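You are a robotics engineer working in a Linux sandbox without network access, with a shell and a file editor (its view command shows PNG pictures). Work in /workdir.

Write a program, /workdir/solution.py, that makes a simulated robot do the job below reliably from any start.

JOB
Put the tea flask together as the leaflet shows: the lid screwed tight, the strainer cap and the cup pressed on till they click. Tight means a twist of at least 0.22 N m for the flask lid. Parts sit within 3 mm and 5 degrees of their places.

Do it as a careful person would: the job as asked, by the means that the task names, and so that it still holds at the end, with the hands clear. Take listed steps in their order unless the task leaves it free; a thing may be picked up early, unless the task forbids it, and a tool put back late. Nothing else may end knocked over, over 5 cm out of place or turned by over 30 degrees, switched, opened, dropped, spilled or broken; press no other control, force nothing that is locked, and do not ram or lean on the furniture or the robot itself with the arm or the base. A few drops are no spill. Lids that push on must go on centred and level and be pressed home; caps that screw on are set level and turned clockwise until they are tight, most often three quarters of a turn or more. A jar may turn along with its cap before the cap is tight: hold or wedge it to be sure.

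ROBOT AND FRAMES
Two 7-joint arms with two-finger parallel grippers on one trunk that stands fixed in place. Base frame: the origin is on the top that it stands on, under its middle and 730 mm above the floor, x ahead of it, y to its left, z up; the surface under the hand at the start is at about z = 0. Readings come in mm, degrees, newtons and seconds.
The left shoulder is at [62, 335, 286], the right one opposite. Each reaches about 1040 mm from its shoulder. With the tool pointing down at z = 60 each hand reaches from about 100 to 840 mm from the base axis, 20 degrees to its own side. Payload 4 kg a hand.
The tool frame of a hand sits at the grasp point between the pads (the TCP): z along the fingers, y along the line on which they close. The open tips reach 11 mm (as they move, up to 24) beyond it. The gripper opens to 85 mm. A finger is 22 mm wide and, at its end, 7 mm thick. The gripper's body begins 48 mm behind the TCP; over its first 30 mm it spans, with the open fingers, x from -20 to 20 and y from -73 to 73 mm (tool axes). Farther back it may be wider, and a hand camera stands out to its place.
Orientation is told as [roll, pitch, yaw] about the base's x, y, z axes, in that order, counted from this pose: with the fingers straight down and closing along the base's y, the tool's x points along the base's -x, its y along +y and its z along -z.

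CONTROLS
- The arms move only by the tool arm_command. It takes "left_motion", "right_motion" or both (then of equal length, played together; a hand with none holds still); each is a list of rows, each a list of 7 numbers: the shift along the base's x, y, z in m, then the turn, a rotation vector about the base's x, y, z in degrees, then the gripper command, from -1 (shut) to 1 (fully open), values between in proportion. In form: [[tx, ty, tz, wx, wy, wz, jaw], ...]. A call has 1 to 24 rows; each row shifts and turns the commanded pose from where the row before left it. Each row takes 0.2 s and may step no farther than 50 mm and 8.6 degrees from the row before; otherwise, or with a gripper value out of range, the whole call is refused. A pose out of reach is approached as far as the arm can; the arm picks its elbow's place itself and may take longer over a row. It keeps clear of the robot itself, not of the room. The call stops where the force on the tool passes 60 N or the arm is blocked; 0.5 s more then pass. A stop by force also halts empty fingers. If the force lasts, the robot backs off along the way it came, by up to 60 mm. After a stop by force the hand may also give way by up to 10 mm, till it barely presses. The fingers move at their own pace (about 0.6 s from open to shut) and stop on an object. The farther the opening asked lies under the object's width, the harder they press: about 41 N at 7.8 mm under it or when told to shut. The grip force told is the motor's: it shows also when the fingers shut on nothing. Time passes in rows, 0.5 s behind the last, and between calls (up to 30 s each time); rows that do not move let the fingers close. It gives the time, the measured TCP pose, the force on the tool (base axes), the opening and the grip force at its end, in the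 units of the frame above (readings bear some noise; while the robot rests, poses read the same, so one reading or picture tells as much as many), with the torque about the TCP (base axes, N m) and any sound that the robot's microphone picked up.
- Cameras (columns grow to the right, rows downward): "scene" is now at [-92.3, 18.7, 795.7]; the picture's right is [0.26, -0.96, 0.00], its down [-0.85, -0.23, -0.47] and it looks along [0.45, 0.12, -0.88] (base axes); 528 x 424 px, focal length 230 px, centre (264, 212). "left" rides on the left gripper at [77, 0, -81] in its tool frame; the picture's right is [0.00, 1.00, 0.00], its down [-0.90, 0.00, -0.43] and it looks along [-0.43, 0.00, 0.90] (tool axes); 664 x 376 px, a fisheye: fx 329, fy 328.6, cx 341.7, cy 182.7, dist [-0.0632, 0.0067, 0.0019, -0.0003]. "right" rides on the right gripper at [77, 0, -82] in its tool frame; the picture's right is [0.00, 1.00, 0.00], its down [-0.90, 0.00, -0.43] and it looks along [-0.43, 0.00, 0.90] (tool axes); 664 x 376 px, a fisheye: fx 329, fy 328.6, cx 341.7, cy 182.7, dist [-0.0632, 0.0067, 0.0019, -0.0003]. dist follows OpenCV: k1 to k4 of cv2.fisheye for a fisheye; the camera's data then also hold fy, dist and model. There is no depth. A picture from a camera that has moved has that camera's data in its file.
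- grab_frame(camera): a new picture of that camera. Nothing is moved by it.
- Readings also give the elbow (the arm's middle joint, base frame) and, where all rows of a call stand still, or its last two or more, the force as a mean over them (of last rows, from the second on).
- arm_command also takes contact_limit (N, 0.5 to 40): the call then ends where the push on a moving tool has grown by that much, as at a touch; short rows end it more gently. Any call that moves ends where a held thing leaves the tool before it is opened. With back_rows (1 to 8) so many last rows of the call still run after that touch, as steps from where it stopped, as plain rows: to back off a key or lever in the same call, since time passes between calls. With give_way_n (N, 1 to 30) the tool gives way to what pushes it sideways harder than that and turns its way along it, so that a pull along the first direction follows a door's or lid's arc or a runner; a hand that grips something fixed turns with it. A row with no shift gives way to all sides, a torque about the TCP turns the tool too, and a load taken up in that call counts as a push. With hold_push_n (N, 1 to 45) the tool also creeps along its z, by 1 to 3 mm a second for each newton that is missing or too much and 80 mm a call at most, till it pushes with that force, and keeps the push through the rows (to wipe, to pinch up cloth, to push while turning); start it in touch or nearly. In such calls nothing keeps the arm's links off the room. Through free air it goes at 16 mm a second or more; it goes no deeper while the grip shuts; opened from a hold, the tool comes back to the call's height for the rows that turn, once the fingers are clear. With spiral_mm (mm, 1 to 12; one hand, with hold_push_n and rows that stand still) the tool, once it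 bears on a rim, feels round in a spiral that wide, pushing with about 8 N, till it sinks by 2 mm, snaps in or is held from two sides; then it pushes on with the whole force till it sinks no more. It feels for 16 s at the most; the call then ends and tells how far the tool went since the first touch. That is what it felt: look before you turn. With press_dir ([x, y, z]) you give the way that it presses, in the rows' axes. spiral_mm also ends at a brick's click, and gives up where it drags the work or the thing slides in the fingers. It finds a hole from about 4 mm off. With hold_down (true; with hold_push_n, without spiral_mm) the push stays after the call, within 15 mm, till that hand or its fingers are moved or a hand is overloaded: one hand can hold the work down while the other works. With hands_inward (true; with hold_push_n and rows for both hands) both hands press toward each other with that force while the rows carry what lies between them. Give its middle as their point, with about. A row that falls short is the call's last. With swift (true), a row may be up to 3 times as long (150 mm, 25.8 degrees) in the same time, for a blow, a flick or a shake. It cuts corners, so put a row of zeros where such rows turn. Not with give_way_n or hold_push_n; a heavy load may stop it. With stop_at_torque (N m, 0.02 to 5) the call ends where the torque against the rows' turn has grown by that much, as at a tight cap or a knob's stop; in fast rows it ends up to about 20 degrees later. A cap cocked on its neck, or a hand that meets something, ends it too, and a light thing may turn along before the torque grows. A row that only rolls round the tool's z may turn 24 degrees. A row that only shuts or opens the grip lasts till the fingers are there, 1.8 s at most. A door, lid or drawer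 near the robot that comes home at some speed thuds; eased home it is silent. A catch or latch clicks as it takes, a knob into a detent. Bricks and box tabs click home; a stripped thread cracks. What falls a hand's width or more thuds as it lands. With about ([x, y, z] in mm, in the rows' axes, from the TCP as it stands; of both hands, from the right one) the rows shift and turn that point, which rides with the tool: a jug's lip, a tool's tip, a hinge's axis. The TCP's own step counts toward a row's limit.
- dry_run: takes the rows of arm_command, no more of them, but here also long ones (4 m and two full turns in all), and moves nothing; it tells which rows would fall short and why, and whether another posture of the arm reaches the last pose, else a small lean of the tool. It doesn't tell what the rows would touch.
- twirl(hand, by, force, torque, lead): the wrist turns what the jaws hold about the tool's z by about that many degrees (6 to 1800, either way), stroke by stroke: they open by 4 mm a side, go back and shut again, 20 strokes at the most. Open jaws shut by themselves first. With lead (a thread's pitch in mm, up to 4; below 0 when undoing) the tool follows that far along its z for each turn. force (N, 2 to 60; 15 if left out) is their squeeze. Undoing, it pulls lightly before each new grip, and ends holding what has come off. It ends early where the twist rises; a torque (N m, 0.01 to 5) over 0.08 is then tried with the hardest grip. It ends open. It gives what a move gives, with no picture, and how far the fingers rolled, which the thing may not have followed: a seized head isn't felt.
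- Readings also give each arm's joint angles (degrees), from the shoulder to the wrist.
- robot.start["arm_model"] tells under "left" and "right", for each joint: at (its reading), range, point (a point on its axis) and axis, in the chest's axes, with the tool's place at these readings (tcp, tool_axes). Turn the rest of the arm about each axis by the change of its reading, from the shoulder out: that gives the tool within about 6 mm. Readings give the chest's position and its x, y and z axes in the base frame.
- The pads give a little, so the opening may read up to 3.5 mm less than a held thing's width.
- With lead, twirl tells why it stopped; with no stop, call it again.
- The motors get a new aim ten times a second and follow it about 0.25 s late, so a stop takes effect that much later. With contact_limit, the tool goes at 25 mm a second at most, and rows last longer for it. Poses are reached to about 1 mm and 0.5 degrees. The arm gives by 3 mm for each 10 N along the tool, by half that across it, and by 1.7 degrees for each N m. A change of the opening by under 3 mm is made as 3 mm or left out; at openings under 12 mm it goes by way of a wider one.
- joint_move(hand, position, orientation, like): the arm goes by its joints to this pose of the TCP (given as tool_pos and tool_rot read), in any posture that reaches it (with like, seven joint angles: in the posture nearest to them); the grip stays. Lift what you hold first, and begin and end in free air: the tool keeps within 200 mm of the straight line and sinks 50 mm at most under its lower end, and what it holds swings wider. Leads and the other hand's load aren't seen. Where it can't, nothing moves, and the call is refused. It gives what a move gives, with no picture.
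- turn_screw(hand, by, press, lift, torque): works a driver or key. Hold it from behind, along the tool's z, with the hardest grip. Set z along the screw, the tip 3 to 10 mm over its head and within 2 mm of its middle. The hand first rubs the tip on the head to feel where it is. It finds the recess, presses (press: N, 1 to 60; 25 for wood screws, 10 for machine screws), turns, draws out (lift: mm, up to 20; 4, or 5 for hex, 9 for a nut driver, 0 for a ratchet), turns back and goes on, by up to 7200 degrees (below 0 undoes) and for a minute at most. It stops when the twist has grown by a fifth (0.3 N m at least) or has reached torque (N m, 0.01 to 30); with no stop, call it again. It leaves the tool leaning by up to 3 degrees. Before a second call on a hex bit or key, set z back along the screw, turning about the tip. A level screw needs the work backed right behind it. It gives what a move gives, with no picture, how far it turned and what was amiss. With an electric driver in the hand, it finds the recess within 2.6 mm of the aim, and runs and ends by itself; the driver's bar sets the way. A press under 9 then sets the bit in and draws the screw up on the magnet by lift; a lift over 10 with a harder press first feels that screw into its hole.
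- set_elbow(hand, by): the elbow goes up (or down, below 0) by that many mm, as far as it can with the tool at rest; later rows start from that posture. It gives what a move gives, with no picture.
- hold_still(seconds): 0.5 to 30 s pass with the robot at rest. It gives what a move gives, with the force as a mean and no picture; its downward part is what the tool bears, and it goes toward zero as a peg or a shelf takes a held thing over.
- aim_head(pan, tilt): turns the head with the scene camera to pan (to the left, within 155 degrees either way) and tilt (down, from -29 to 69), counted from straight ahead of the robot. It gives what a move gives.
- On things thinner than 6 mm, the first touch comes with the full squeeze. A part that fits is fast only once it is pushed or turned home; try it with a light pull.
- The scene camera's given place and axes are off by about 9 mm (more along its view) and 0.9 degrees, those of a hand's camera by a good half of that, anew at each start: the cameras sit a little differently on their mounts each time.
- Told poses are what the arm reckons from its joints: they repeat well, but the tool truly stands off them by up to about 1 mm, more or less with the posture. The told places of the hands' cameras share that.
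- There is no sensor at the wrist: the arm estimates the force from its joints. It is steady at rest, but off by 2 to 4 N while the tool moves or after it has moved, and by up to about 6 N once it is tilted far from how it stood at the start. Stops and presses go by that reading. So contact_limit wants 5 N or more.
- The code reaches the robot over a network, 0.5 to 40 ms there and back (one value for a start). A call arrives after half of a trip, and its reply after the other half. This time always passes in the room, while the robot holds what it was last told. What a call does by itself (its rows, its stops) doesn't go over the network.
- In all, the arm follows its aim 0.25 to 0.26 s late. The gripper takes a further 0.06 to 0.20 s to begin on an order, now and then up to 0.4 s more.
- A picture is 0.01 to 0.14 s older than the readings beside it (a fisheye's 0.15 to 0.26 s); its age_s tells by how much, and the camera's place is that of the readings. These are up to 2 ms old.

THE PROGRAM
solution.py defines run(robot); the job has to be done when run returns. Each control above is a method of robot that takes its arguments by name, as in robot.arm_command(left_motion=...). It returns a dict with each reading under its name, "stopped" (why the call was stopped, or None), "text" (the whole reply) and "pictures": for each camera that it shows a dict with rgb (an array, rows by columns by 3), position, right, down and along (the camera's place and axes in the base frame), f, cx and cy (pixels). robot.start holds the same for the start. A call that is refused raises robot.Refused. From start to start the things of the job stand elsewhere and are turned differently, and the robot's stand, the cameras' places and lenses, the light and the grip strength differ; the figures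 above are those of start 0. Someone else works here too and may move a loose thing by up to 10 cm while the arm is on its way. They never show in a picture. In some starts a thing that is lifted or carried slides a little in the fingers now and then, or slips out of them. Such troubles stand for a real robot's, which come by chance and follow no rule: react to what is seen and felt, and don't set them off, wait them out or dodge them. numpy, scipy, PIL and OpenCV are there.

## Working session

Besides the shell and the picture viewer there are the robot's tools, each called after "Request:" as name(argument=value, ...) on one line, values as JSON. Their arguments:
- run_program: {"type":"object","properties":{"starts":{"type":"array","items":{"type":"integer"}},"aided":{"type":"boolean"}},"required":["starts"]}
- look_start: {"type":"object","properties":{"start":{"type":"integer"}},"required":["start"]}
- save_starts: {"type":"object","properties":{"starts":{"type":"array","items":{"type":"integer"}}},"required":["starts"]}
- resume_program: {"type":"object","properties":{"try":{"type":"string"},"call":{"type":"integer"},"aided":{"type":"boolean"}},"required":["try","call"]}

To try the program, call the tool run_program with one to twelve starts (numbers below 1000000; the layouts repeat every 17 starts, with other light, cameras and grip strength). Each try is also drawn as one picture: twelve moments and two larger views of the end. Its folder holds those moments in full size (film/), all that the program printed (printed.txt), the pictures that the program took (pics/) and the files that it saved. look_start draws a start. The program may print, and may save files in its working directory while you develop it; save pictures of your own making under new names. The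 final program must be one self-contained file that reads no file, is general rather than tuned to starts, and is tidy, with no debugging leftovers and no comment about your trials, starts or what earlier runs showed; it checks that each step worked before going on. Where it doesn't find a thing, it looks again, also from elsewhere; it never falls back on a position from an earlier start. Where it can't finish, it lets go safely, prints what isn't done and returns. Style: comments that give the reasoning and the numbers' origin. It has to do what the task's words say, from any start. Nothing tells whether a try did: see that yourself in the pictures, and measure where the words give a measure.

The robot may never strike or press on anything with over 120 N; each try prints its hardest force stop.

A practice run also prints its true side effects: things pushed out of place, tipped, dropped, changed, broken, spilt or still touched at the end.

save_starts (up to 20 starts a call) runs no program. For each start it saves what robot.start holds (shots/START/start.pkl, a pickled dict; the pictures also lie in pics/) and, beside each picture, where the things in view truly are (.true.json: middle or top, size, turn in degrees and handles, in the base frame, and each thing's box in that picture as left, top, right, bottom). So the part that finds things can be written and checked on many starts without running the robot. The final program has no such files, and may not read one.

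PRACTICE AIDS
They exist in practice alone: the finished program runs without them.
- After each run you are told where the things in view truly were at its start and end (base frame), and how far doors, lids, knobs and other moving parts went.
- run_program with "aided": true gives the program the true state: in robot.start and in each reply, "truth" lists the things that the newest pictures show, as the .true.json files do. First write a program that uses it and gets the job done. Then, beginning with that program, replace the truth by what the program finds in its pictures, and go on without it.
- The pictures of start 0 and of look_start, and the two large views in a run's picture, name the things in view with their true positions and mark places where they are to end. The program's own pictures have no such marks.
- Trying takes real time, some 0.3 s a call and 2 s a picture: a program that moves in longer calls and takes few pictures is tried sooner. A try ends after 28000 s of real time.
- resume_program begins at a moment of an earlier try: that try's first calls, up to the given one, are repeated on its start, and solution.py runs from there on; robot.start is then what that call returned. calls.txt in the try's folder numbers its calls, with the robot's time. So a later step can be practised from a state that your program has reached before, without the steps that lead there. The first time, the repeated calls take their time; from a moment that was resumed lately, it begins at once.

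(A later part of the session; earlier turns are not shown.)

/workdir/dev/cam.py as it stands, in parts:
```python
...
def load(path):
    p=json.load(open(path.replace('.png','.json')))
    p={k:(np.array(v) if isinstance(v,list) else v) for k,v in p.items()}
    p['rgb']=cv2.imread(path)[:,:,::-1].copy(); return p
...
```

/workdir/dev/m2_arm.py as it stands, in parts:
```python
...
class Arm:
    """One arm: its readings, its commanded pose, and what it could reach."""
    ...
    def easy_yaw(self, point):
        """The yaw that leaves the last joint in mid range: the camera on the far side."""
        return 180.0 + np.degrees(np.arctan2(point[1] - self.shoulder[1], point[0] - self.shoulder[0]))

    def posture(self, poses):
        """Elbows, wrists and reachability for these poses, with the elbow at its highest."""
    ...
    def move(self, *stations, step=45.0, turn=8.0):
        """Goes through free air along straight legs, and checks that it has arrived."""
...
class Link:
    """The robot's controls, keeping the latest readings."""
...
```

```bash
cd /workdir && ls && ls dev runs && cat dev/m1_head.py dev/m2_arm.py
```

```text
dev
pics
runs
shots
solution.py
start0
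dev:
aided_job.py
base.py
cam.py
m1_head.py
m2_arm.py
m4_room.py
mont.py

runs:
002_start1
003_start0
004_start0
005_start5
006_start5
007_start5
008_start5
009_start5
010_start5
011_start5
012_start5
013_start0
"""Puts the tea flask together in the leaflet's order: ring, strainer, cap, lid, cup.

Every part is a body of revolution of known size, so it is found, measured and checked by
laying its circles over the hand cameras' pictures. One hand fetches a part and lowers it on
to the flask by feel; to tighten the lid the other hand holds the flask from the side.
Lengths are in mm, angles in degrees and forces in N, all in the base frame.
"""
from collections import namedtuple
from itertools import product

import cv2
import numpy as np
from scipy import ndimage
from scipy.optimize import least_squares
from scipy.spatial import cKDTree
from scipy.spatial.transform import Rotation

UP = np.array([0.0, 0.0, 1.0])


class Trouble(Exception):
    """A step did not work; the text says what was seen or felt."""


def wrap(angle):
    return (angle + 180.0) % 360.0 - 180.0


def heading(angle):
    """The level unit vector at that angle from the base's x."""
    return np.array([np.cos(np.radians(angle)), np.sin(np.radians(angle)), 0.0])


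# ------------------------------------------------------------------------------------------
# The parts
# ------------------------------------------------------------------------------------------
# Sizes are the parts' own, measured on them; heights count from a part's foot.
#   radius, height: its outline
#   width:  what the jaws close on (the strainer's flange, the cap's knob, else the wall)
#   tips:   how high the fingertips end: 2 over the table, 1 over the flange's underside,
#           1.5 over the cap's disc, and on lid and cup low enough to lay 25 of pad on them
#   entry:  the height of its foot where it first meets the flask if it is off centre
#   seat:   the height of its foot where it rests once centred, before any press or turn
Part = namedtuple("Part", "name radius height width tips entry seat")
FLASK = Part("flask", 26.5, 148.0, 52.0, None, None, None)
RING = Part("seal ring", 27.0, 10.0, 54.0, 2.0, 148.0, 120.0)
STRAINER = Part("strainer", 21.0, 65.0, 42.0, 56.0, 148.0, 93.0)
CAP = Part("strainer cap", 19.5, 21.0, 16.0, 9.7, 158.0, 154.3)
LID = Part("lid", 25.5, 53.0, 51.2, 28.0, 158.0, 138.0)
CUP = Part("cup", 29.5, 40.0, 59.0, 14.0, 183.0, 150.0)
ORDER = (RING, STRAINER, CAP, LID, CUP)


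# ------------------------------------------------------------------------------------------
# The arms
# ------------------------------------------------------------------------------------------
# A pose is [x, y, z, yaw, pitch]: the TCP, the turn about the vertical and the lean about the
# closing line, which so stays level. Yaw is counted on past 360 as the wrist winds up.
UPPER_ARM, FOREARM, HAND_LENGTH = 420.8, 314.4, 309.5    # from robot.start["arm_model"]
# The joints' ranges, less 5 to 15 degrees for the elbow's place, which the robot picks itself.
JOINT_LOW = np.array([-165.0, -115.0, -160.0, 14.0, -160.0, -110.0, -160.0])
JOINT_HIGH = np.array([165.0, 115.0, 160.0, 140.0, 160.0, 110.0, 160.0])
FINGERS_DOWN = np.diag([-1.0, 1.0, -1.0])


def tool_axes(poses):
    """The tool's x, y and z as columns, for one pose or many."""
    return Rotation.from_euler("ZY", poses[..., 3:5], degrees=True).as_matrix() @ FINGERS_DOWN


def tip_reach(opening):
    """How far the tips stand beyond the TCP: they swing on 57 mm links from 11 to 24."""
    return 11.0 + 0.93 * (np.sqrt(57.0 ** 2 - (opening / 2 - 5.2) ** 2) - 43.0)


def hand_balls(opening):
    """The hand as balls [x, y, z, radius] in tool axes, measured with the other hand's camera."""
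    half, tip, knuckle = opening / 2, tip_reach(opening), 47.0 + 0.15 * opening
    finger = [(5, half + 6, tip - 7, 7), (5, half + 7, tip - 21, 8), (7, half + 19, tip - 47, 14),
              (6, knuckle, -55, 14), (6, knuckle, -78, 14)]
    balls = [(i * x, j * y, z, r) for x, y, z, r in finger for i in (-1, 1) for j in (-1, 1)]
    balls += [(0, -16, -72, 25), (0, 16, -72, 25), (-44, 0, -102, 28),    # palm, box at the back
              (82, 0, -98, 24), (52, 0, -114, 15), (58, -26, -160, 27), (58, 26, -160, 27)]  # cameras
    balls += [(0, 0, z, 43) for z in range(-115, -320, -40)]              # wrist
    return np.array(balls, float)


def between(start, end, step, turn):
    """Poses from just after start to end, at most step mm and turn degrees apart."""
    change = end - start
    count = max(np.linalg.norm(change[:3]) / step, np.linalg.norm(change[3:]) / turn, 1.0)
    return np.linspace(start, end, int(np.ceil(count)) + 1)[1:]


class Arm:
    """One arm: its readings, its commanded pose, and what it could reach."""

    def __init__(self, link, side):
        self.link, self.side = link, side
        self.sign = 1.0 if side == "left" else -1.0
        self.shoulder = np.array([60.0, 330.0 * self.sign, 286.0])
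        self.opening = self.reading("width")
        self.load = None
        self.adopt_measured_pose()

    def reading(self, name):
        return np.array(self.link.reply[f"{self.side}_{name}"], float)

    def measured(self):
        turn = Rotation.from_euler("xyz", self.reading("tool_rot"), degrees=True).as_matrix()
        return self.reading("tool_pos"), turn @ FINGERS_DOWN

    def adopt_measured_pose(self):
        """After a stop the robot goes on from where the tool is, so this account does too."""
        position, self.axes = self.measured()
        _, pitch, yaw = self.reading("tool_rot")
        wound = self.easy_yaw(position) - self.sign * self.reading("joint angles")[6]
        self.pose = np.array([*position, wound + wrap(yaw - wound), pitch])

    def easy_yaw(self, point):
        """The yaw that leaves the last joint in mid range: the camera on the far side."""
        return 180.0 + np.degrees(np.arctan2(point[1] - self.shoulder[1], point[0] - self.shoulder[0]))

    def posture(self, poses):
        """Elbows, wrists and reachability for these poses, with the elbow at its highest."""
        def unit(vectors):
            return vectors / (np.linalg.norm(vectors, axis=-1, keepdims=True) + 1e-9)

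        axes = tool_axes(poses)
        wrist = poses[:, :3] - HAND_LENGTH * axes[:, :, 2]
        span = np.linalg.norm(wrist - self.shoulder, axis=1, keepdims=True)
        along = (wrist - self.shoulder) / span
        hinge = unit(np.cross(UP, along))
        ahead = (UPPER_ARM ** 2 - FOREARM ** 2 + span ** 2) / (2 * span)
        rise = np.sqrt(np.maximum(UPPER_ARM ** 2 - ahead ** 2, 0.0))
        elbow = self.shoulder + ahead * along + rise * np.cross(along, hinge)
        upper, fore = unit(elbow - self.shoulder), unit(wrist - elbow)
        # The three wrist joints are the z-y-z angles from the forearm to the tool.
        turn = np.stack([np.cross(hinge, fore), hinge, fore], axis=1) @ (axes * [-1, -1, 1])
        bearing = np.arctan2(along[:, 1], along[:, 0])
        joints = np.degrees(np.stack([
            -self.sign * bearing, np.arccos(upper[:, 2]), 0 * bearing,
            np.arccos(np.clip(np.sum(upper * fore, axis=1), -1, 1)),
            self.sign * np.arctan2(turn[:, 1, 2], turn[:, 0, 2]), np.arccos(np.clip(turn[:, 2, 2], -1, 1)),
            self.sign * np.arctan2(turn[:, 2, 1], -turn[:, 2, 0])], axis=1))
        winding = poses[:, 3] - np.degrees(bearing) - 180.0
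        reachable = np.all((joints > JOINT_LOW) & (joints < JOINT_HIGH), axis=1)
        return elbow, wrist, reachable & (np.abs(winding) < 170.0)

    def balls(self, poses, opening):
        """Hand, load and links at these poses: centres (poses x balls x 3) and radii."""
        hand = hand_balls(opening)
        if self.load is not None:
            hand = np.vstack([hand, self.load.balls()])
        centres = poses[:, None, :3] + hand[:, :3] @ tool_axes(poses).transpose(0, 2, 1)
        elbow, wrist, _ = self.posture(poses)
        links = [wrist + share * (elbow - wrist) for share in np.linspace(0.2, 1, 5)]
        links += [elbow + share * (self.shoulder - elbow) for share in (0.2, 0.4, 0.6)]
        return (np.concatenate([centres, np.stack(links, axis=1)], axis=1),
                np.append(hand[:, 3], [50.0] * len(links)))

    def rows(self, poses):
        rows, position, axes = [], self.pose[:3], self.axes
        jaw = float(np.clip(self.opening / 42.5 - 1.0, -1.0, 1.0))
        for pose, turned in zip(poses, tool_axes(poses)):
            turn = Rotation.from_matrix(turned @ axes.T).as_rotvec(degrees=True)
            rows.append([*((pose[:3] - position) / 1000.0).tolist(), *turn.tolist(), jaw])
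            position, axes = pose[:3], turned
        return rows

    def follow(self, poses, **options):
        """Runs through the poses; returns why it stopped early, or None."""
        for first in range(0, len(poses), 24):
            batch = poses[first:first + 24]
            reply = self.link.call("arm_command", **{f"{self.side}_motion": self.rows(batch)}, **options)
            self.pose, self.axes = batch[-1].copy(), tool_axes(batch[-1])
            if reply["stopped"]:
                self.adopt_measured_pose()
                return reply["stopped"]
        return None

    def move(self, *stations, step=45.0, turn=8.0):
        """Goes through free air along straight legs, and checks that it has arrived."""
        legs = zip((self.pose, *stations), stations)
        stopped = self.follow(np.vstack([between(start, end, step, turn) for start, end in legs]))
        for _ in range(2):
            position, axes = self.measured()
            miss = np.linalg.norm(position - stations[-1][:3])
            skew = np.degrees(Rotation.from_matrix(axes @ tool_axes(stations[-1]).T).magnitude())
            if miss < 2.5 and skew < 1.5:     # poses are reached to about 1 mm and 0.5 degrees
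                return
            self.adopt_measured_pose()
            if stopped or miss > 20.0:
                break
            stopped = self.follow(between(self.pose, stations[-1], step, turn))
        raise Trouble(f"the {self.side} hand stayed {miss:.0f} mm short of a pose ({stopped})")

    def shifted(self, by, yaw=0.0):
        return self.pose + np.array([*by, yaw, 0.0])

    def grip(self, opening):
        self.opening = opening
        self.follow(self.pose[None])
        return float(self.reading("width"))

    def feel(self, end, limit=6.0):
        """Goes slowly towards end and tells whether something was touched on the way."""
        aim = end.copy()
        touched = self.follow(between(self.pose, end, 5.0, 2.0), contact_limit=limit) is not None
        if touched and np.allclose(aim[:2], self.pose[:2], atol=2.0):
            self.pose[[0, 1, 3, 4]], self.axes = aim[[0, 1, 3, 4]], tool_axes(aim)  # still on its line
        return touched


class Link:
    """The robot's controls, keeping the latest readings."""

    def __init__(self, robot):
        self.robot, self.reply = robot, robot.start

    def call(self, control, **arguments):
        try:
            reply = getattr(self.robot, control)(**arguments)
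        except self.robot.Refused as refusal:
            raise Trouble(f"{control} was refused: {refusal}") from None
        if "left_tool_pos" in reply:
            self.reply = reply
        return reply

    def heard(self, *sounds):
        lines = [line for line in self.reply["text"].splitlines() if line.startswith("heard")]
        return any(sound in line for sound in sounds for line in lines)


class Load:
    """A part in the jaws: its foot's middle and its axis, in tool axes."""

    def __init__(self, part, foot, axis):
        self.part, self.foot, self.axis = part, foot, axis

    def balls(self):
        heights = np.linspace(0.0, self.part.height, 3)
        return np.array([[*(self.foot + height * self.axis), self.part.radius] for height in heights])

    def upright_pose(self, foot, yaw):
        """The pose that stands the part upright with its foot at that point."""
        pose = np.array([0.0, 0.0, 0.0, yaw, np.degrees(np.arctan2(self.axis[0], -self.axis[2]))])
        pose[:3] = foot - tool_axes(pose) @ self.foot
        return pose
```

```bash
cd /workdir && cat dev/m4_room.py dev/aided_job.py
```

```text
# ------------------------------------------------------------------------------------------
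# Keeping clear
# ------------------------------------------------------------------------------------------
# What stands on the table as part of the robot, measured in the hand cameras' pictures.
ROBOT_POSTS = [(0, 0, 48, 36), (0, 0, 40, 90), (60, 330, 50, 340), (60, -330, 50, 340)]  # x y r top
PLATE_MIDDLE, PLATE_HALF = np.array([-13.0, 0.0, 98.0]), np.array([87.0, 27.0, 10.0])
POLE = np.linspace([0.0, 0.0, 108.0], [-160.0, 0.0, 750.0], 34)    # the head's pole, radius 20
CRUISE = 250.0      # at this TCP height every carried part clears the flask's top by over 15
AMPLE = 25.0        # more clearance than this earns a pose or a route nothing


def plate_distance(points):
    return np.linalg.norm(np.maximum(np.abs(points - PLATE_MIDDLE) - PLATE_HALF, 0.0), axis=-1)


class Room:
    """What the hands have to keep clear of, and routes that do so."""

    def __init__(self, arms):
        self.arms = arms
        self.places = {}             # part -> the middle of its foot, while it stands on the table
        self.flask_top = FLASK.height
        self.clutter = None          # points on everything else that the pictures show

    def other(self, arm):
        return self.arms[1] if arm is self.arms[0] else self.arms[0]

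    def clearance(self, arm, poses, opening=None, but=None, other_at=None):
        """The least gap at each pose; minus infinity where the arm cannot reach.

        The part named by but is left out. The other arm counts only if other_at gives its poses.
        """
        centres, radii = arm.balls(poses, arm.opening if opening is None else opening)
        posts = list(ROBOT_POSTS)
        for part, foot in self.places.items():
            if part is not but:
                posts.append((*foot[:2], max(part.radius, 29.5 * (part is FLASK)),
                              self.flask_top if part is FLASK else part.height))
        posts = np.array(posts, float)
        aside = np.linalg.norm(centres[..., None, :2] - posts[:, :2], axis=-1) - posts[:, 2]
        above = centres[..., None, 2] - posts[:, 3]
        gaps = [np.where(above > 0, np.hypot(np.maximum(aside, 0.0), above), aside).min(axis=-1),
                plate_distance(centres), cKDTree(POLE).query(centres)[0] - 20.0]
        if self.clutter is not None:
            gaps.append(self.clutter.query(centres, distance_upper_bound=100.0)[0])
        if other_at is not None:
            others, sizes = self.other(arm).balls(other_at, 85.0)
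            others, sizes = others.reshape(-1, 3), np.tile(sizes, len(other_at))
            for size in np.unique(sizes):
                gaps.append(cKDTree(others[sizes == size]).query(centres)[0] - size)
        gap = (np.min(gaps, axis=0) - radii).min(axis=1)
        return np.where(arm.posture(poses)[2], gap, -np.inf)

    def route(self, arm, goal):
        """Stations to the goal and their clearance: the simplest way that is clear enough."""
        start, other_at = arm.pose, self.other(arm).pose[None]
        ways = [[goal]] if min(start[2], goal[2]) >= 140.0 else []
        # Mast and shoulders stand at the back, so a detour leads forward, or else upward.
        for height, forward in product((CRUISE, 330.0, 420.0), (0.0, 110.0, 220.0)):
            rise, sink = start.copy(), goal.copy()
            rise[2], sink[2] = max(start[2], height), max(goal[2], height)
            ways.append([rise, (rise + sink) / 2 + [forward, 0, 0, 0, 0], sink, goal])
        ends = self.clearance(arm, np.array([start, goal]), other_at=other_at)
        wanted = min(AMPLE, *ends[np.isfinite(ends)] - 1.0) if np.isfinite(ends).any() else AMPLE
        best, best_gap = None, -np.inf
        for way in ways:
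            poses = np.vstack([between(a, b, 20.0, 8.0) for a, b in zip([start, *way], way)])
            gaps = self.clearance(arm, poses, other_at=other_at)
            gap = gaps[np.argmax(np.isfinite(gaps)):].min()    # it may begin outside the margins
            if gap > best_gap:
                best, best_gap = way, gap
            if gap >= wanted:
                break
        return best, best_gap

    def travel(self, arm, goal):
        way, gap = self.route(arm, goal)
        if way is None:
            raise Trouble(f"the {arm.side} hand has no way to {np.round(goal[:3])}")
        arm.move(*way)

    def park(self, arm, clear_of=None):
        """Takes the hand up and back on its own side, clear of these poses of the other."""
        spots = [(300.0, 300.0, 500.0), (200.0, 330.0, 560.0), (170.0, 560.0, 520.0)]
        poses = np.array([[x, y * arm.sign, z, arm.easy_yaw((x, y * arm.sign)), 0.0] for x, y, z in spots])
        gaps = self.clearance(arm, poses, other_at=clear_of)
        goal = poses[np.argmax(np.minimum(gaps, 40.0))]
        if np.abs(goal - arm.pose).max() > 5.0:
            self.travel(arm, goal)


def aimed_poses(arm, point, back, pitches=(0.0,)):
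    """Poses all round the wrist's range whose tool axis meets the point, back mm beyond the TCP."""
    poses = np.array([[0.0, 0.0, 0.0, arm.easy_yaw(point) + twist, pitch]
                      for pitch in pitches for twist in range(-150, 151, 10)])
    poses[:, :3] = point - back * tool_axes(poses)[:, :, 2]
    return poses


def backed(poses, by):
    """The same poses drawn back along the tool's axis."""
    moved = np.array(poses, float)
    moved[..., :3] -= by * tool_axes(moved)[..., 2]
    return moved


import json
NAMES={'tea flask':FLASK,'seal ring':RING,'tea strainer':STRAINER,'strainer cap':CAP,'flask lid':LID,'flask cup':CUP}
LEANS=(0.0,-9.0,9.0,-17.0,17.0,-25.0,25.0)
class Job:
    def __init__(self, robot):
        self.link=Link(robot); self.arms=[Arm(self.link,s) for s in ('left','right')]
        self.room=Room(self.arms); self.truth={}; self.junk={}; self.log=[]; self.done=[]
        self.absorb(robot.start)
    def absorb(self, r):
        for t in r['truth']:
            if t['name'] in NAMES:
                part=NAMES[t['name']]
                old=self.truth.get(part)
                if old and part not in self.done and not any(a.load and a.load.part is part for a in self.arms) and np.abs(np.array(old['centre'])-t['centre']).max()>6:
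                    print('  MOVED',part.name,old['centre'],'->',t['centre'],'tilt',t['tilt'],'t',self.link.reply['clock'])
                self.truth[part]=t
                if part is FLASK or (t['centre'][2]<60 and part not in self.done and not any(a.load and a.load.part is part for a in self.arms)): self.room.places[part]=np.array([*t['centre'][:2],0.])
            else: self.junk[(t['name'],round(t['centre'][0]/40),round(t['centre'][1]/40))]=t
        pts=[]
        for t in self.junk.values():
            c=np.array(t['centre']); sx,sy,sz=t['size']; u=heading(t['yaw']); v=heading(t['yaw']+90)
            if 'leaflet' in t['name']:
                for a in np.arange(-210,211,10):
                    for s in np.linspace(0,1,30): pts.append([*(c+a*u+(s-.5)*sy*v)[:2],s*sz])
            else:
                for a in range(0,360,15):
                    for z in np.arange(t['foot_top_z'][1],0,-10): pts.append([*(c+sx/2*heading(a))[:2],z])
        if pts: self.room.clutter=cKDTree(np.array(pts))
    def snap(self, arm, tag, part=None):
        r=self.link.call('grab_frame',camera=arm.side); self.absorb(r)
        p,R=arm.measured(); pic=r['pictures'][arm.side]
        n=len(self.log); cv2.imwrite(f'v{n:03d}.png',pic['rgb'][:,:,::-1])
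        self.log.append(dict(n=n,tag=tag,part=part and part.name,side=arm.side,tcp=p.tolist(),axes=R.tolist(),width=float(arm.reading('width')),load=arm.load and arm.load.part.name,done=[d.name for d in self.done],
            cam={k:(v.tolist() if isinstance(v,np.ndarray) else v) for k,v in pic.items() if k!='rgb'},truth=r['truth'],clock=self.link.reply['clock'],elbow=arm.reading('elbow').tolist(),q=arm.reading('joint angles').tolist()))
        json.dump(self.log,open('views.json','w'))
        if arm.load:
            t=self.truth[arm.load.part]; c=R.T@(np.array(t['centre'])-p); e=arm.load.foot+arm.load.axis*arm.load.part.height/2
            if np.linalg.norm(c-e)>1.6 or t['tilt']>1: print('  SLID',tag,arm.load.part.name,np.round(c-e,1),'tilt',t['tilt'],t['centre'],'w',arm.reading('width'),'t',self.link.reply['clock'])
    def best(self, arm, poses, near=None, but=None, opening=None):
        gap=self.room.clearance(arm,poses,opening,but)
        near=arm.pose[3] if near is None else near
        score=np.minimum(gap,AMPLE)-0.5*np.abs(poses[:,4])-0.05*np.abs(poses[:,3]-near)
        if not np.isfinite(score.max()): raise Trouble('no pose')
        return poses[np.argmax(score)]
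    def look(self, arm, point, z, yaw, tag, part=None):
        pose=self.best(arm,aimed_poses(arm,np.array([*point[:2],z-120.]),120.,LEANS),yaw)
        self.room.travel(arm,pose); self.snap(arm,tag,part)
    def survey(self):
        L,R=self.arms
        for a in self.arms: self.snap(a,'start')
        self.room.park(L)
        for p in ([340,-170,400,350,0],[440,-150,400,190,0]):
            self.room.travel(R,np.array(p,float)); self.snap(R,'survey')
        self.room.park(R)
        for p in ([380,100,400,180,0],[280,250,400,90,0]):
            self.room.travel(L,np.array(p,float)); self.snap(L,'survey')
        c=np.mean([self.room.places[p] for p in (RING,CUP) if p in self.room.places],axis=0)
        arm=L if c[1]>0 else R
        self.room.park(self.room.other(arm))
        for tw in (-120,0,120): self.look(arm,c,340,arm.easy_yaw(c)+tw,'zone')
    def grasps(self, arm, part):
        foot=self.room.places[part]; opening=min(85,part.width+20)
        poses=aimed_poses(arm,foot+(part.tips+4)*UP,tip_reach(part.width)-4,LEANS)
        poses[:,2]+=11*np.abs(np.sin(np.radians(poses[:,4])))
        gap=np.min([self.room.clearance(arm,backed(poses,b),opening,part) for b in (0,30,60)],axis=0)
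        lifted=poses.copy(); lifted[:,2]=CRUISE
        gap=np.where(arm.posture(lifted)[2],gap,-np.inf)
        score=np.minimum(gap,18)-0.4*np.abs(poses[:,4])-0.015*np.abs(poses[:,3]-arm.easy_yaw(foot))-0.004*np.linalg.norm(foot-arm.shoulder)
        for pitch in LEANS:
            sel=poses[:,4]==pitch; R=tool_axes(poses[sel][0])
            load=Load(part,R.T@(foot-poses[sel][0][:3]),R.T@UP)
            g=self.placings(arm,load)[1].max()
            score[sel]+=min(g,18)-18
        k=np.argmax(score); return poses[k],score[k],gap[k]
    def placings(self, arm, load):
        f=self.room.places[FLASK]
        poses=np.array([load.upright_pose(f+load.part.seat*UP,arm.easy_yaw(f)+t) for t in range(-150,151,10)])
        hi=poses.copy(); hi[:,2]=CRUISE
        return poses,np.minimum(self.room.clearance(arm,poses,None,FLASK),self.room.clearance(arm,hi,None,FLASK))
    def fetch(self, part):
        plans=[self.grasps(a,part) for a in self.arms]
        k=int(np.argmax([p[1] for p in plans])); arm=self.arms[k]; pose=plans[k][0]
        foot=self.room.places[part]
        key=np.array([pose,[*foot[:2],CRUISE,*pose[3:]],[*self.room.places[FLASK][:2],CRUISE,arm.easy_yaw(self.room.places[FLASK]),0]])
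        self.room.park(self.room.other(arm),key)
        easy=arm.easy_yaw(foot); s=1 if pose[3]>easy else -1
        arm.grip(85)
        self.look(arm,foot,260,pose[3]-s*170,'far',part)
        self.look(arm,self.room.places[part],170,pose[3]-s*85,'mid',part)
        for _ in range(3):
            pose,score,gap=self.grasps(arm,part); foot=self.room.places[part]
            self.room.travel(arm,backed(pose,max(55,part.height-part.tips+25))); self.snap(arm,'near',part)
            if np.linalg.norm(foot-self.room.places[part])<4: break
        print(part.name,arm.side,'grasp',np.round(pose),'gap',round(gap))
        arm.grip(min(85,part.width+20))
        arm.move(backed(pose,25)); t=arm.feel(pose,8)
        w=arm.grip(0); p,R=arm.measured()
        if t or abs(w-part.width)>1.5: print('  GRIP touched',t,'width',w); 
        if abs(w-part.width)>3: 
            arm.grip(min(85,part.width+20)); arm.move(backed(arm.pose,80)); raise Trouble('missed')
        off=R.T@(foot-p); off[1]=0
        arm.load=Load(part,off,R.T@UP); del self.room.places[part]
        self.snap(arm,'gripped',part)
        up=arm.shifted([0,0,8]); st=[up]
        d=plate_distance(np.array([*foot[:2],98.]))-part.radius
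        if d<14:
            away=foot-np.clip(foot,PLATE_MIDDLE-PLATE_HALF,PLATE_MIDDLE+PLATE_HALF); away[2]=0
            st.append(up+[*(away/np.linalg.norm(away)*(14-d)),0,0])
        arm.move(*st,st[-1]+[0,0,60,0,0],step=20); self.snap(arm,'lifted',part)
        return arm
    def lost(self, arm):
        if float(arm.reading('width'))<arm.load.part.width-4:
            part=arm.load.part; arm.load=None
            for _ in range(2): self.link.call('hold_still',seconds=1); self.snap(arm,'dropped',part)
            print('  DROPPED',part.name,self.truth[part]); raise Trouble('dropped')
    def place(self, arm):
        part=arm.load.part
        for _ in range(3):
            poses,gap=self.placings(arm,arm.load); f=self.room.places[FLASK]
            pose=poses[np.argmax(np.minimum(gap,AMPLE)-0.02*np.abs(poses[:,3]-arm.easy_yaw(f)))]
            for dy in (80,0):
                v=pose+[0,0,0,dy,0]; v[2]=CRUISE+10; v[:2]=(f+55*heading(v[3]))[:2]
                if np.isfinite(self.room.clearance(arm,v[None])[0]): self.room.travel(arm,v); self.snap(arm,'carry',part); self.lost(arm)
            if np.linalg.norm(f-self.room.places[FLASK])<4: break
        f=self.room.places[FLASK]
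        for k in range(8):
            p,R=arm.measured(); c=R.T@(np.array(self.truth[part]['centre'])-p)-arm.load.axis*part.height/2
            if np.linalg.norm(c-arm.load.foot)>1.5: arm.load.foot=c
            j=np.zeros(3) if k==0 else 1.5*heading(k*137)
            hov=arm.load.upright_pose(f+j+(max(part.entry,self.room.flask_top if part is LID else 0)+8)*UP,pose[3]); top=hov.copy(); top[2]=max(hov[2],min(arm.pose[2],CRUISE))
            arm.move(top,hov,step=25); 
            if k==0: self.snap(arm,'hover',part); self.lost(arm)
            t=arm.feel(arm.load.upright_pose(f+j+(part.seat-8)*UP,pose[3]))
            p,R=arm.measured(); z=(p+R@arm.load.foot)[2]; self.snap(arm,'down',part)
            print('  down',t,round(z,1),'true',self.truth[part]['foot_top_z'],self.truth[part]['centre'],self.truth[FLASK]['centre'])
            self.lost(arm)
            if z<part.seat+2.5 or part is CUP: break
        arm.grip(min(85,part.width+14)); arm.load=None; self.done.append(part)
        self.room.flask_top=max(self.room.flask_top,z+part.height)
        arm.move(backed(arm.pose,50)); self.snap(arm,'released',part)
        return z+part.height
    def press(self, arm, part, top):
        f=np.array([*self.truth[part]['centre'][:2],top])
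        pose=self.best(arm,aimed_poses(arm,f,24.),None,FLASK,0.)
        arm.move(backed(arm.pose,10),backed(pose,45)); arm.grip(0); arm.move(backed(pose,8)); arm.feel(backed(pose,-6))
        z0=arm.measured()[0][2]
        for force in (12,18,24,30,36,42,45):
            arm.follow(np.repeat(arm.pose[None],4,0),hold_push_n=force); print('  push',force,arm.reading('ft_force'),np.round(arm.measured()[0]-[*f[:2],z0],1),self.link.heard('snap','click'))
            if self.link.heard('snap','click'): break
        arm.follow(between(arm.pose,backed(pose,50),20,8)); arm.adopt_measured_pose(); arm.grip(85)
        self.snap(arm,'pressed',part); print('  pressed',self.truth[part],'touch top',z0-24)
    def holds(self, arm):
        f=self.room.places[FLASK]; turner=self.room.other(arm)
        poses=np.array([[*f[:2],95.,arm.easy_yaw(f)-180+t,pitch] for t in range(0,361,10) for pitch in (-62.,-70.)])
        over=np.array([[*f[:2],z,turner.easy_yaw(f)+t,0] for z in (180,) for t in (-90,-45,0,45,90)])
        if not turner.posture(over)[2].all(): return poses[0],-np.inf
        pre=backed(poses,75); hi=pre+[0,0,150,0,0]
        gap=np.min([self.room.clearance(arm,p,85.,FLASK) for p in (poses,backed(poses,40),pre,hi)],axis=0)
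        g2=self.room.clearance(arm,poses,52.,FLASK,over)
        score=np.minimum(gap,40)+np.minimum(g2,20)-0.03*np.abs(poses[:,3]-arm.easy_yaw(f))
        k=np.argmax(score); print('  hold',arm.side,np.round(poses[k]),gap[k],g2[k],int(np.isfinite(score).sum())); return poses[k],score[k]
    def tighten(self):
        plans=[self.holds(a) for a in self.arms]; k=int(np.argmax([p[1] for p in plans])); holder=self.arms[k]; turner=self.room.other(holder); pose=plans[k][0]
        if not np.isfinite(plans[k][1]): raise Trouble('no hold')
        f=self.room.places[FLASK]
        self.room.park(turner,np.array([pose,backed(pose,75)+[0,0,200,0,0]])); holder.grip(85)
        self.room.travel(holder,backed(pose,75)); self.snap(holder,'prehold',FLASK)
        f=self.room.places[FLASK]; pose[:2]=f[:2]
        holder.move(backed(pose,45)); t=holder.feel(pose,8); w=holder.grip(0); print('  held',t,w,holder.reading('joint angles'),holder.reading('elbow')); self.snap(holder,'held',FLASK)
        e=turner.easy_yaw(f); turner.grip(70)
        self.room.travel(turner,np.array([*f[:2],CRUISE,e+90,0])); self.snap(turner,'overlid',LID)
        c=np.array(self.truth[LID]['centre'],float); z=138+LID.tips+tip_reach(51)
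        for s in range(6):
            turner.move(np.array([*c[:2],z,e+90,0]),turn=20 if s else 8,step=20); w=turner.grip(0)
            m0=(turner.reading('moment')[2],holder.reading('moment')[2])
            st=turner.follow(between(turner.pose,turner.shifted([0,0,-2.],-180),5,8),stop_at_torque=0.5)
            print('  stroke',s,w,st and st[:90],np.round(turner.measured()[0],1),round(e+90-turner.pose[3]),turner.reading('ft_force'),m0,turner.reading('moment')[2],holder.reading('moment')[2],[l for l in self.link.reply['text'].splitlines() if 'heard' in l])
            z=turner.measured()[0][2]
            turner.grip(66)
            if st: break
        turner.move(backed(turner.pose,60)); self.snap(turner,'tight',LID); print('  lid',self.truth[LID],self.truth[FLASK])
        self.room.flask_top=183.
        self.room.park(turner,np.array([pose,backed(pose,75)+[0,0,200,0,0]]))
        holder.grip(85); holder.move(backed(holder.pose,75),step=20); self.room.park(holder)
def run(robot):
    job=Job(robot); job.survey()
    for part in ORDER:
        for attempt in range(3):
            try:
                arm=job.fetch(part); top=job.place(arm); break
            except Trouble as e:
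                print('  TROUBLE',e)
                if job.truth[part]['tilt']>10: return
        else: return
        if part in (CAP,CUP): job.press(arm,part,top)
        if part is LID: job.tighten()
    f=job.room.places[FLASK]
    job.look(arm,f,290,None,'final',CUP)
    for a in job.arms: job.room.park(a)
    print('DONE',[(t['centre'],t['tilt']) for t in job.truth.values()])
```

```bash
cd /workdir && cat runs/013_start0/printed.txt | head -100; tail -30 runs/013_start0/calls.txt | cut -c1-300
```

```text
seal ring left grasp [206.  72.  22. 120.   0.] gap 22
  down True 119.8 true [120.0, 130.0] [216.0, -108.0, 125.0] [215.0, -107.0, 74.0]
strainer right grasp [ 92.   0.  78. 184.   0.] gap 7
  SLID carry strainer [ 1.4  0.6 -1.5] tilt 0 [254.0, -144.0, 217.0] w 40.4 t 89.1
  SLID carry strainer [ 1.3 -0.7 -1.1] tilt 0 [184.0, -150.0, 216.0] w 40.4 t 92.5
  down True 93.0 true [93.0, 158.0] [216.0, -107.0, 126.0] [215.0, -107.0, 74.0]
  TROUBLE the right hand stayed 16 mm short of a pose (None)
  TROUBLE the right hand stayed 16 mm short of a pose (None)
  TROUBLE the right hand stayed 16 mm short of a pose (None)
53 77.2 s arm_command
54 78.7 s arm_command
55 80.5 s arm_command
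56 82.1 s arm_command
57 82.1 s grab_frame
58 84.1 s arm_command
59 84.1 s grab_frame
60 89.1 s arm_command
61 89.1 s grab_frame
62 92.5 s arm_command
63 92.6 s grab_frame
64 94.7 s arm_command
65 94.7 s grab_frame
66 98.5 s arm_command
67 98.5 s grab_frame
68 99.5 s arm_command
69 100.4 s arm_command
70 100.5 s grab_frame
71 101.9 s arm_command
72 106.7 s arm_command
73 107.4 s arm_command
74 108.1 s arm_command
75 109.1 s arm_command
76 109.9 s arm_command
77 110.6 s arm_command
78 111.3 s arm_command
79 112.3 s arm_command
80 113.1 s arm_command
81 113.8 s arm_command
82 114.6 s arm_command
```

```bash
cd /workdir && ls runs/013_start0 | head -60; python3 -c "
import json
v=json.load(open('runs/013_start0/views.json'))
for x in v: print(x['n'],x['tag'],x['part'],x['side'],x['tcp'],x['q'],x['elbow'])
"
```

```text
calls.txt
film
film.png
pics
printed.txt
solution.py
v000.png
v001.png
v002.png
v003.png
v004.png
v005.png
v006.png
v007.png
v008.png
v009.png
v010.png
v011.png
v012.png
v013.png
v014.png
v015.png
v016.png
v017.png
v018.png
v019.png
v020.png
v021.png
v022.png
v023.png
v024.png
v025.png
v026.png
v027.png
v028.png
views.json
0 start None left [363.6, 96.1, 391.2] [23.8, 10.2, -17.0, 80.2, 3.0, 90.0, 139.5] [128.9, 305.9, 699.9]
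1 start None right [488.1, -239.5, 301.0] [-23.7, 27.8, -56.2, 84.1, 23.1, 80.4, 146.7] [231.9, -414.8, 661.2]
2 survey None right [339.4, -169.9, 399.8] [-27.5, 5.0, -62.0, 87.0, 4.6, 90.6, 135.7] [83.1, -352.0, 705.0]
3 survey None right [440.1, -150.0, 399.8] [2.8, 17.5, -32.9, 71.5, 9.4, 93.7, -24.1] [184.2, -330.1, 688.0]
4 survey None left [379.0, 101.7, 400.0] [21.4, 11.7, -18.1, 76.9, 3.6, 92.0, -39.0] [140.2, 305.0, 698.1]
5 survey None left [280.1, 250.8, 399.2] [9.7, -11.0, -7.3, 99.1, -1.4, 91.8, 73.0] [-18.9, 349.0, 699.0]
6 zone None left [196.6, 120.7, 338.1] [33.4, -8.1, -19.3, 107.6, -2.7, 80.2, 125.1] [12.1, 368.0, 702.0]
7 zone None left [197.0, 120.8, 338.7] [18.1, -9.0, -31.2, 107.3, -4.9, 80.4, 8.7] [-4.0, 358.3, 701.1]
8 zone None left [196.5, 121.1, 338.2] [-3.9, -12.0, -47.4, 107.0, -8.7, 81.3, -104.8] [-31.9, 331.1, 696.0]
9 far seal ring left [206.6, 73.7, 258.4] [-0.8, 7.5, -66.0, 112.9, 7.5, 64.2, -157.9] [109.1, 340.2, 704.1]
10 mid seal ring left [206.1, 72.6, 168.1] [5.2, 27.0, -72.8, 123.2, 32.4, 53.2, -116.2] [246.0, 323.0, 662.9]
11 near seal ring left [205.2, 73.3, 75.3] [11.3, 54.0, -78.8, 131.0, 66.7, 59.8, -71.6] [392.0, 274.0, 538.0]
12 gripped seal ring left [205.8, 71.5, 23.2] [15.9, 59.5, -69.9, 133.0, 78.2, 55.6, -79.5] [407.9, 240.0, 505.1]
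13 lifted seal ring left [206.0, 71.4, 91.5] [10.0, 52.2, -81.0, 129.7, 63.2, 60.8, -69.2] [385.0, 283.9, 549.0]
14 carry seal ring left [160.9, -116.6, 261.1] [40.4, 36.0, -63.7, 85.7, 32.8, 78.4, -115.9] [251.1, 179.9, 630.1]
15 carry seal ring left [198.1, -56.2, 260.3] [22.8, 44.9, -88.4, 94.4, 45.0, 85.7, -44.4] [334.0, 227.0, 587.9]
16 hover seal ring left [215.5, -108.4, 180.1] [30.3, 54.2, -79.9, 92.4, 54.1, 80.3, -46.0] [357.0, 168.9, 536.9]
17 down seal ring left [215.8, -108.5, 143.0] [30.9, 56.8, -77.2, 95.4, 57.2, 76.4, -48.1] [365.0, 159.8, 521.0]
18 released seal ring left [216.8, -107.9, 193.5] [30.1, 52.5, -79.7, 91.3, 52.3, 80.9, -44.6] [350.9, 173.8, 546.9]
19 far strainer right [92.5, 0.4, 261.5] [35.6, 13.2, -58.1, 107.2, 12.3, 66.2, 76.2] [139.1, -284.0, 697.1]
20 mid strainer right [92.5, -0.4, 171.1] [56.0, 17.6, -35.2, 117.8, 13.6, 48.8, -34.6] [135.1, -231.2, 688.0]
21 near strainer right [92.7, 0.6, 134.8] [63.6, 20.7, -26.0, 121.1, 13.5, 41.2, -94.0] [130.2, -202.0, 681.1]
22 gripped strainer right [92.6, 1.0, 79.2] [68.2, 27.7, -21.0, 125.1, 19.1, 30.3, -99.1] [137.0, -151.9, 658.9]
23 lifted strainer right [109.6, 1.2, 147.8] [60.4, 19.2, -26.1, 119.7, 12.0, 43.8, -89.5] [131.8, -215.2, 684.0]
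24 carry strainer right [254.3, -144.9, 262.2] [11.3, -1.2, -31.0, 116.4, -0.7, 65.0, 93.1] [48.8, -338.9, 705.9]
25 carry strainer right [184.2, -150.9, 261.6] [-1.8, -13.0, -44.4, 122.6, -9.9, 67.1, 17.1] [-38.8, -334.0, 695.0]
26 hover strainer right [215.9, -107.6, 236.1] [0.2, 2.8, -55.5, 119.3, 2.5, 59.2, -1.8] [75.0, -337.8, 706.1]
27 down strainer right [216.1, -107.3, 171.1] [9.1, 12.6, -52.5, 127.0, 13.8, 46.1, -15.4] [146.9, -324.3, 698.1]
28 released strainer right [215.5, -107.1, 221.0] [2.2, 4.8, -55.2, 121.3, 4.8, 56.0, -4.8] [90.1, -337.0, 706.0]
```

```bash
cd /workdir && cat > dev/t1.py <<'EOF'
def run(robot):
    link=Link(robot); arms=[Arm(link,s) for s in ('left','right')]
    R=arms[1]
    print(robot.start['text'])
    print(R.pose)
    for spot in [(300.0, 300.0, 500.0), (200.0, 330.0, 560.0), (170.0, 560.0, 520.0)]:
        x,y,z=spot
        goal=np.array([x,-y,z,R.easy_yaw((x,-y)),0.])
        print('goal',goal,R.posture(goal[None]))
        try: R.move(goal)
        except Trouble as e: print(e)
        print(link.reply['text'])
EOF
cat dev/m1_head.py dev/m2_arm.py dev/m4_room.py dev/t1.py > solution.py
```

```text
(no output)
```

Request:
resume_program(try="runs/013_start0", call=72)

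```text
start 0: the program ran to its end; ended at 118 s after 4 calls; force stops 0; side effects: none; picture: runs/014_start0/film.png
truly, at the start (base frame, mm): tea flask middle [215.0, -107.0, 74.0], turned -49.0 degrees; seal ring middle [206.0, 72.0, 5.0], turned -58.0 degrees; tea strainer middle [92.0, 0.0, 33.0], turned -74.0 degrees; strainer cap middle [262.0, 204.0, 11.0], turned -75.0 degrees; flask lid middle [319.0, 84.0, 27.0], turned -98.0 degrees; flask cup middle [186.0, 169.0, 20.0], turned 178.0 degrees; guest cup middle [430.0, -233.0, 36.0], turned -86.0 degrees; guest cup middle [428.0, -330.0, 36.0], turned 51.0 degrees; tall guest glass middle [342.0, -233.0, 50.0], turned 99.0 degrees; dimpled guest glass middle [345.0, -330.0, 28.0], turned 50.0 degrees; flask leaflet middle [512.0, 113.0, 133.0], turned -94.0 degrees; dimpled guest glass middle [260.0, -238.0, 28.0], turned 37.0 degrees; guest cup middle [261.0, -325.0, 36.0], turned -50.0 degrees; guest cup middle [174.0, -233.0, 36.0], turned 111.0 degrees; dimpled guest glass middle [175.0, -329.0, 28.0], turned 99.0 degrees; guest set leaflet middle [557.0, -635.0, 160.0], turned -90.0 degrees
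truly, at the end (base frame, mm): tea flask middle [215.0, -107.0, 74.0], turned -49.0 degrees; seal ring middle [216.0, -108.0, 125.0], turned -68.0 degrees; tea strainer middle [216.0, -107.0, 126.0], turned -20.0 degrees; strainer cap middle [262.0, 204.0, 11.0], turned -75.0 degrees; flask lid middle [319.0, 84.0, 27.0], turned -98.0 degrees; flask cup middle [186.0, 169.0, 20.0], turned 178.0 degrees
.4, 501.1]
right_tool_rot: [0.2, 0.3, -173.3]
right_ft_force: [1.7, 1.3, -2.7]
right_moment: [-0.14, 0.3, -0.17]
right_width: 85.2
right_grip_force: 0.0
right_joint angles: [-43.7, -8.9, -38.5, 76.4, -5.7, 110.2, 10.3]
right_elbow: [5.2, -287.1, 701.0]
right joints allow a turn about the tool's z of: [210.0, -170.0]
chest position: [0.1, -0.1, 285.9]
chest axes: [[1.0, 0.0, 0.0], [0.0, 1.0, 0.0], [0.0, 0.0, 1.0]]
head pan, tilt: [15.4, 62.1]
goal [ 200. -330.  560.  180.    0.] (array([[ -58.0534144 , -330.        ,  689.90101631]]), array([[ 200. , -330. ,  869.5]]), array([False]))
the right hand stayed 59 mm short of a pose (None)
clock: 115.3
left_tool_pos: [300.9, 298.4, 499.9]
left_tool_rot: [0.1, 0.2, 173.2]
left_ft_force: [0.8, -0.2, 1.0]
left_moment: [0.04, 0.08, -0.19]
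left_width: 68.8
left_grip_force: 0.0
left_joint angles: [-71.4, 24.8, -122.9, 76.3, 23.1, 115.7, -36.7]
left_elbow: [100.1, 497.9, 670.1]
right_tool_pos: [249.7, -315.5, 531.6]
right_tool_rot: [0.3, 0.2, -176.7]
right_ft_force: [1.0, 1.4, -0.8]
right_moment: [-0.04, 0.23, -0.18]
right_width: 85.2
right_grip_force: 0.1
right_joint angles: [-22.0, -12.8, -16.2, 74.7, -3.7, 117.3, 7.8]
right_elbow: [-29.9, -300.0, 695.9]
right hand out of reach, approached as far as the arm can: row 2 (row 2: joint 6 at its end (1 is at the shoulder); short by 18.0 mm and 1.0 degrees)
right joints allow a turn about the tool's z of: [180.0, -180.0]
chest position: [0.1, -0.1, 285.9]
chest axes: [[1.0, 0.0, 0.0], [0.0, 1.0, 0.0], [0.0, 0.0, 1.0]]
head pan, tilt: [15.4, 62.1]
goal [ 170.         -560.          520.          115.55996517    0.        ] (array([[  45.35946044, -299.38796274,  705.42960979]]), array([[ 170. , -560. ,  829.5]]), array([False]))
clock: 117.6
left_tool_pos: [301.0, 298.4, 499.8]
left_tool_rot: [0.1, 0.2, 173.2]
left_ft_force: [0.8, -0.1, 1.0]
left_moment: [0.0, 0.05, -0.19]
left_width: 68.8
left_grip_force: 0.2
left_joint angles: [-71.4, 24.8, -122.9, 76.3, 23.1, 115.7, -36.7]
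left_elbow: [100.1, 497.9, 670.1]
right_tool_pos: [168.9, -560.8, 519.6]
right_tool_rot: [-0.3, -0.3, 115.2]
right_ft_force: [1.3, 0.9, 0.2]
right_moment: [-0.12, 0.2, -0.03]
right_width: 85.2
right_grip_force: 0.1
right_joint angles: [-40.1, -5.4, 21.4, 71.8, 1.8, 113.5, -2.7]
right_elbow: [28.0, -309.9, 705.1]
right joints allow a turn about the tool's z of: [170.0, -180.0]
chest position: [0.1, -0.1, 285.9]
chest axes: [[1.0, 0.0, 0.0], [0.0, 1.0, 0.0], [0.0, 0.0, 1.0]]
head pan, tilt: [15.4, 62.1]
```

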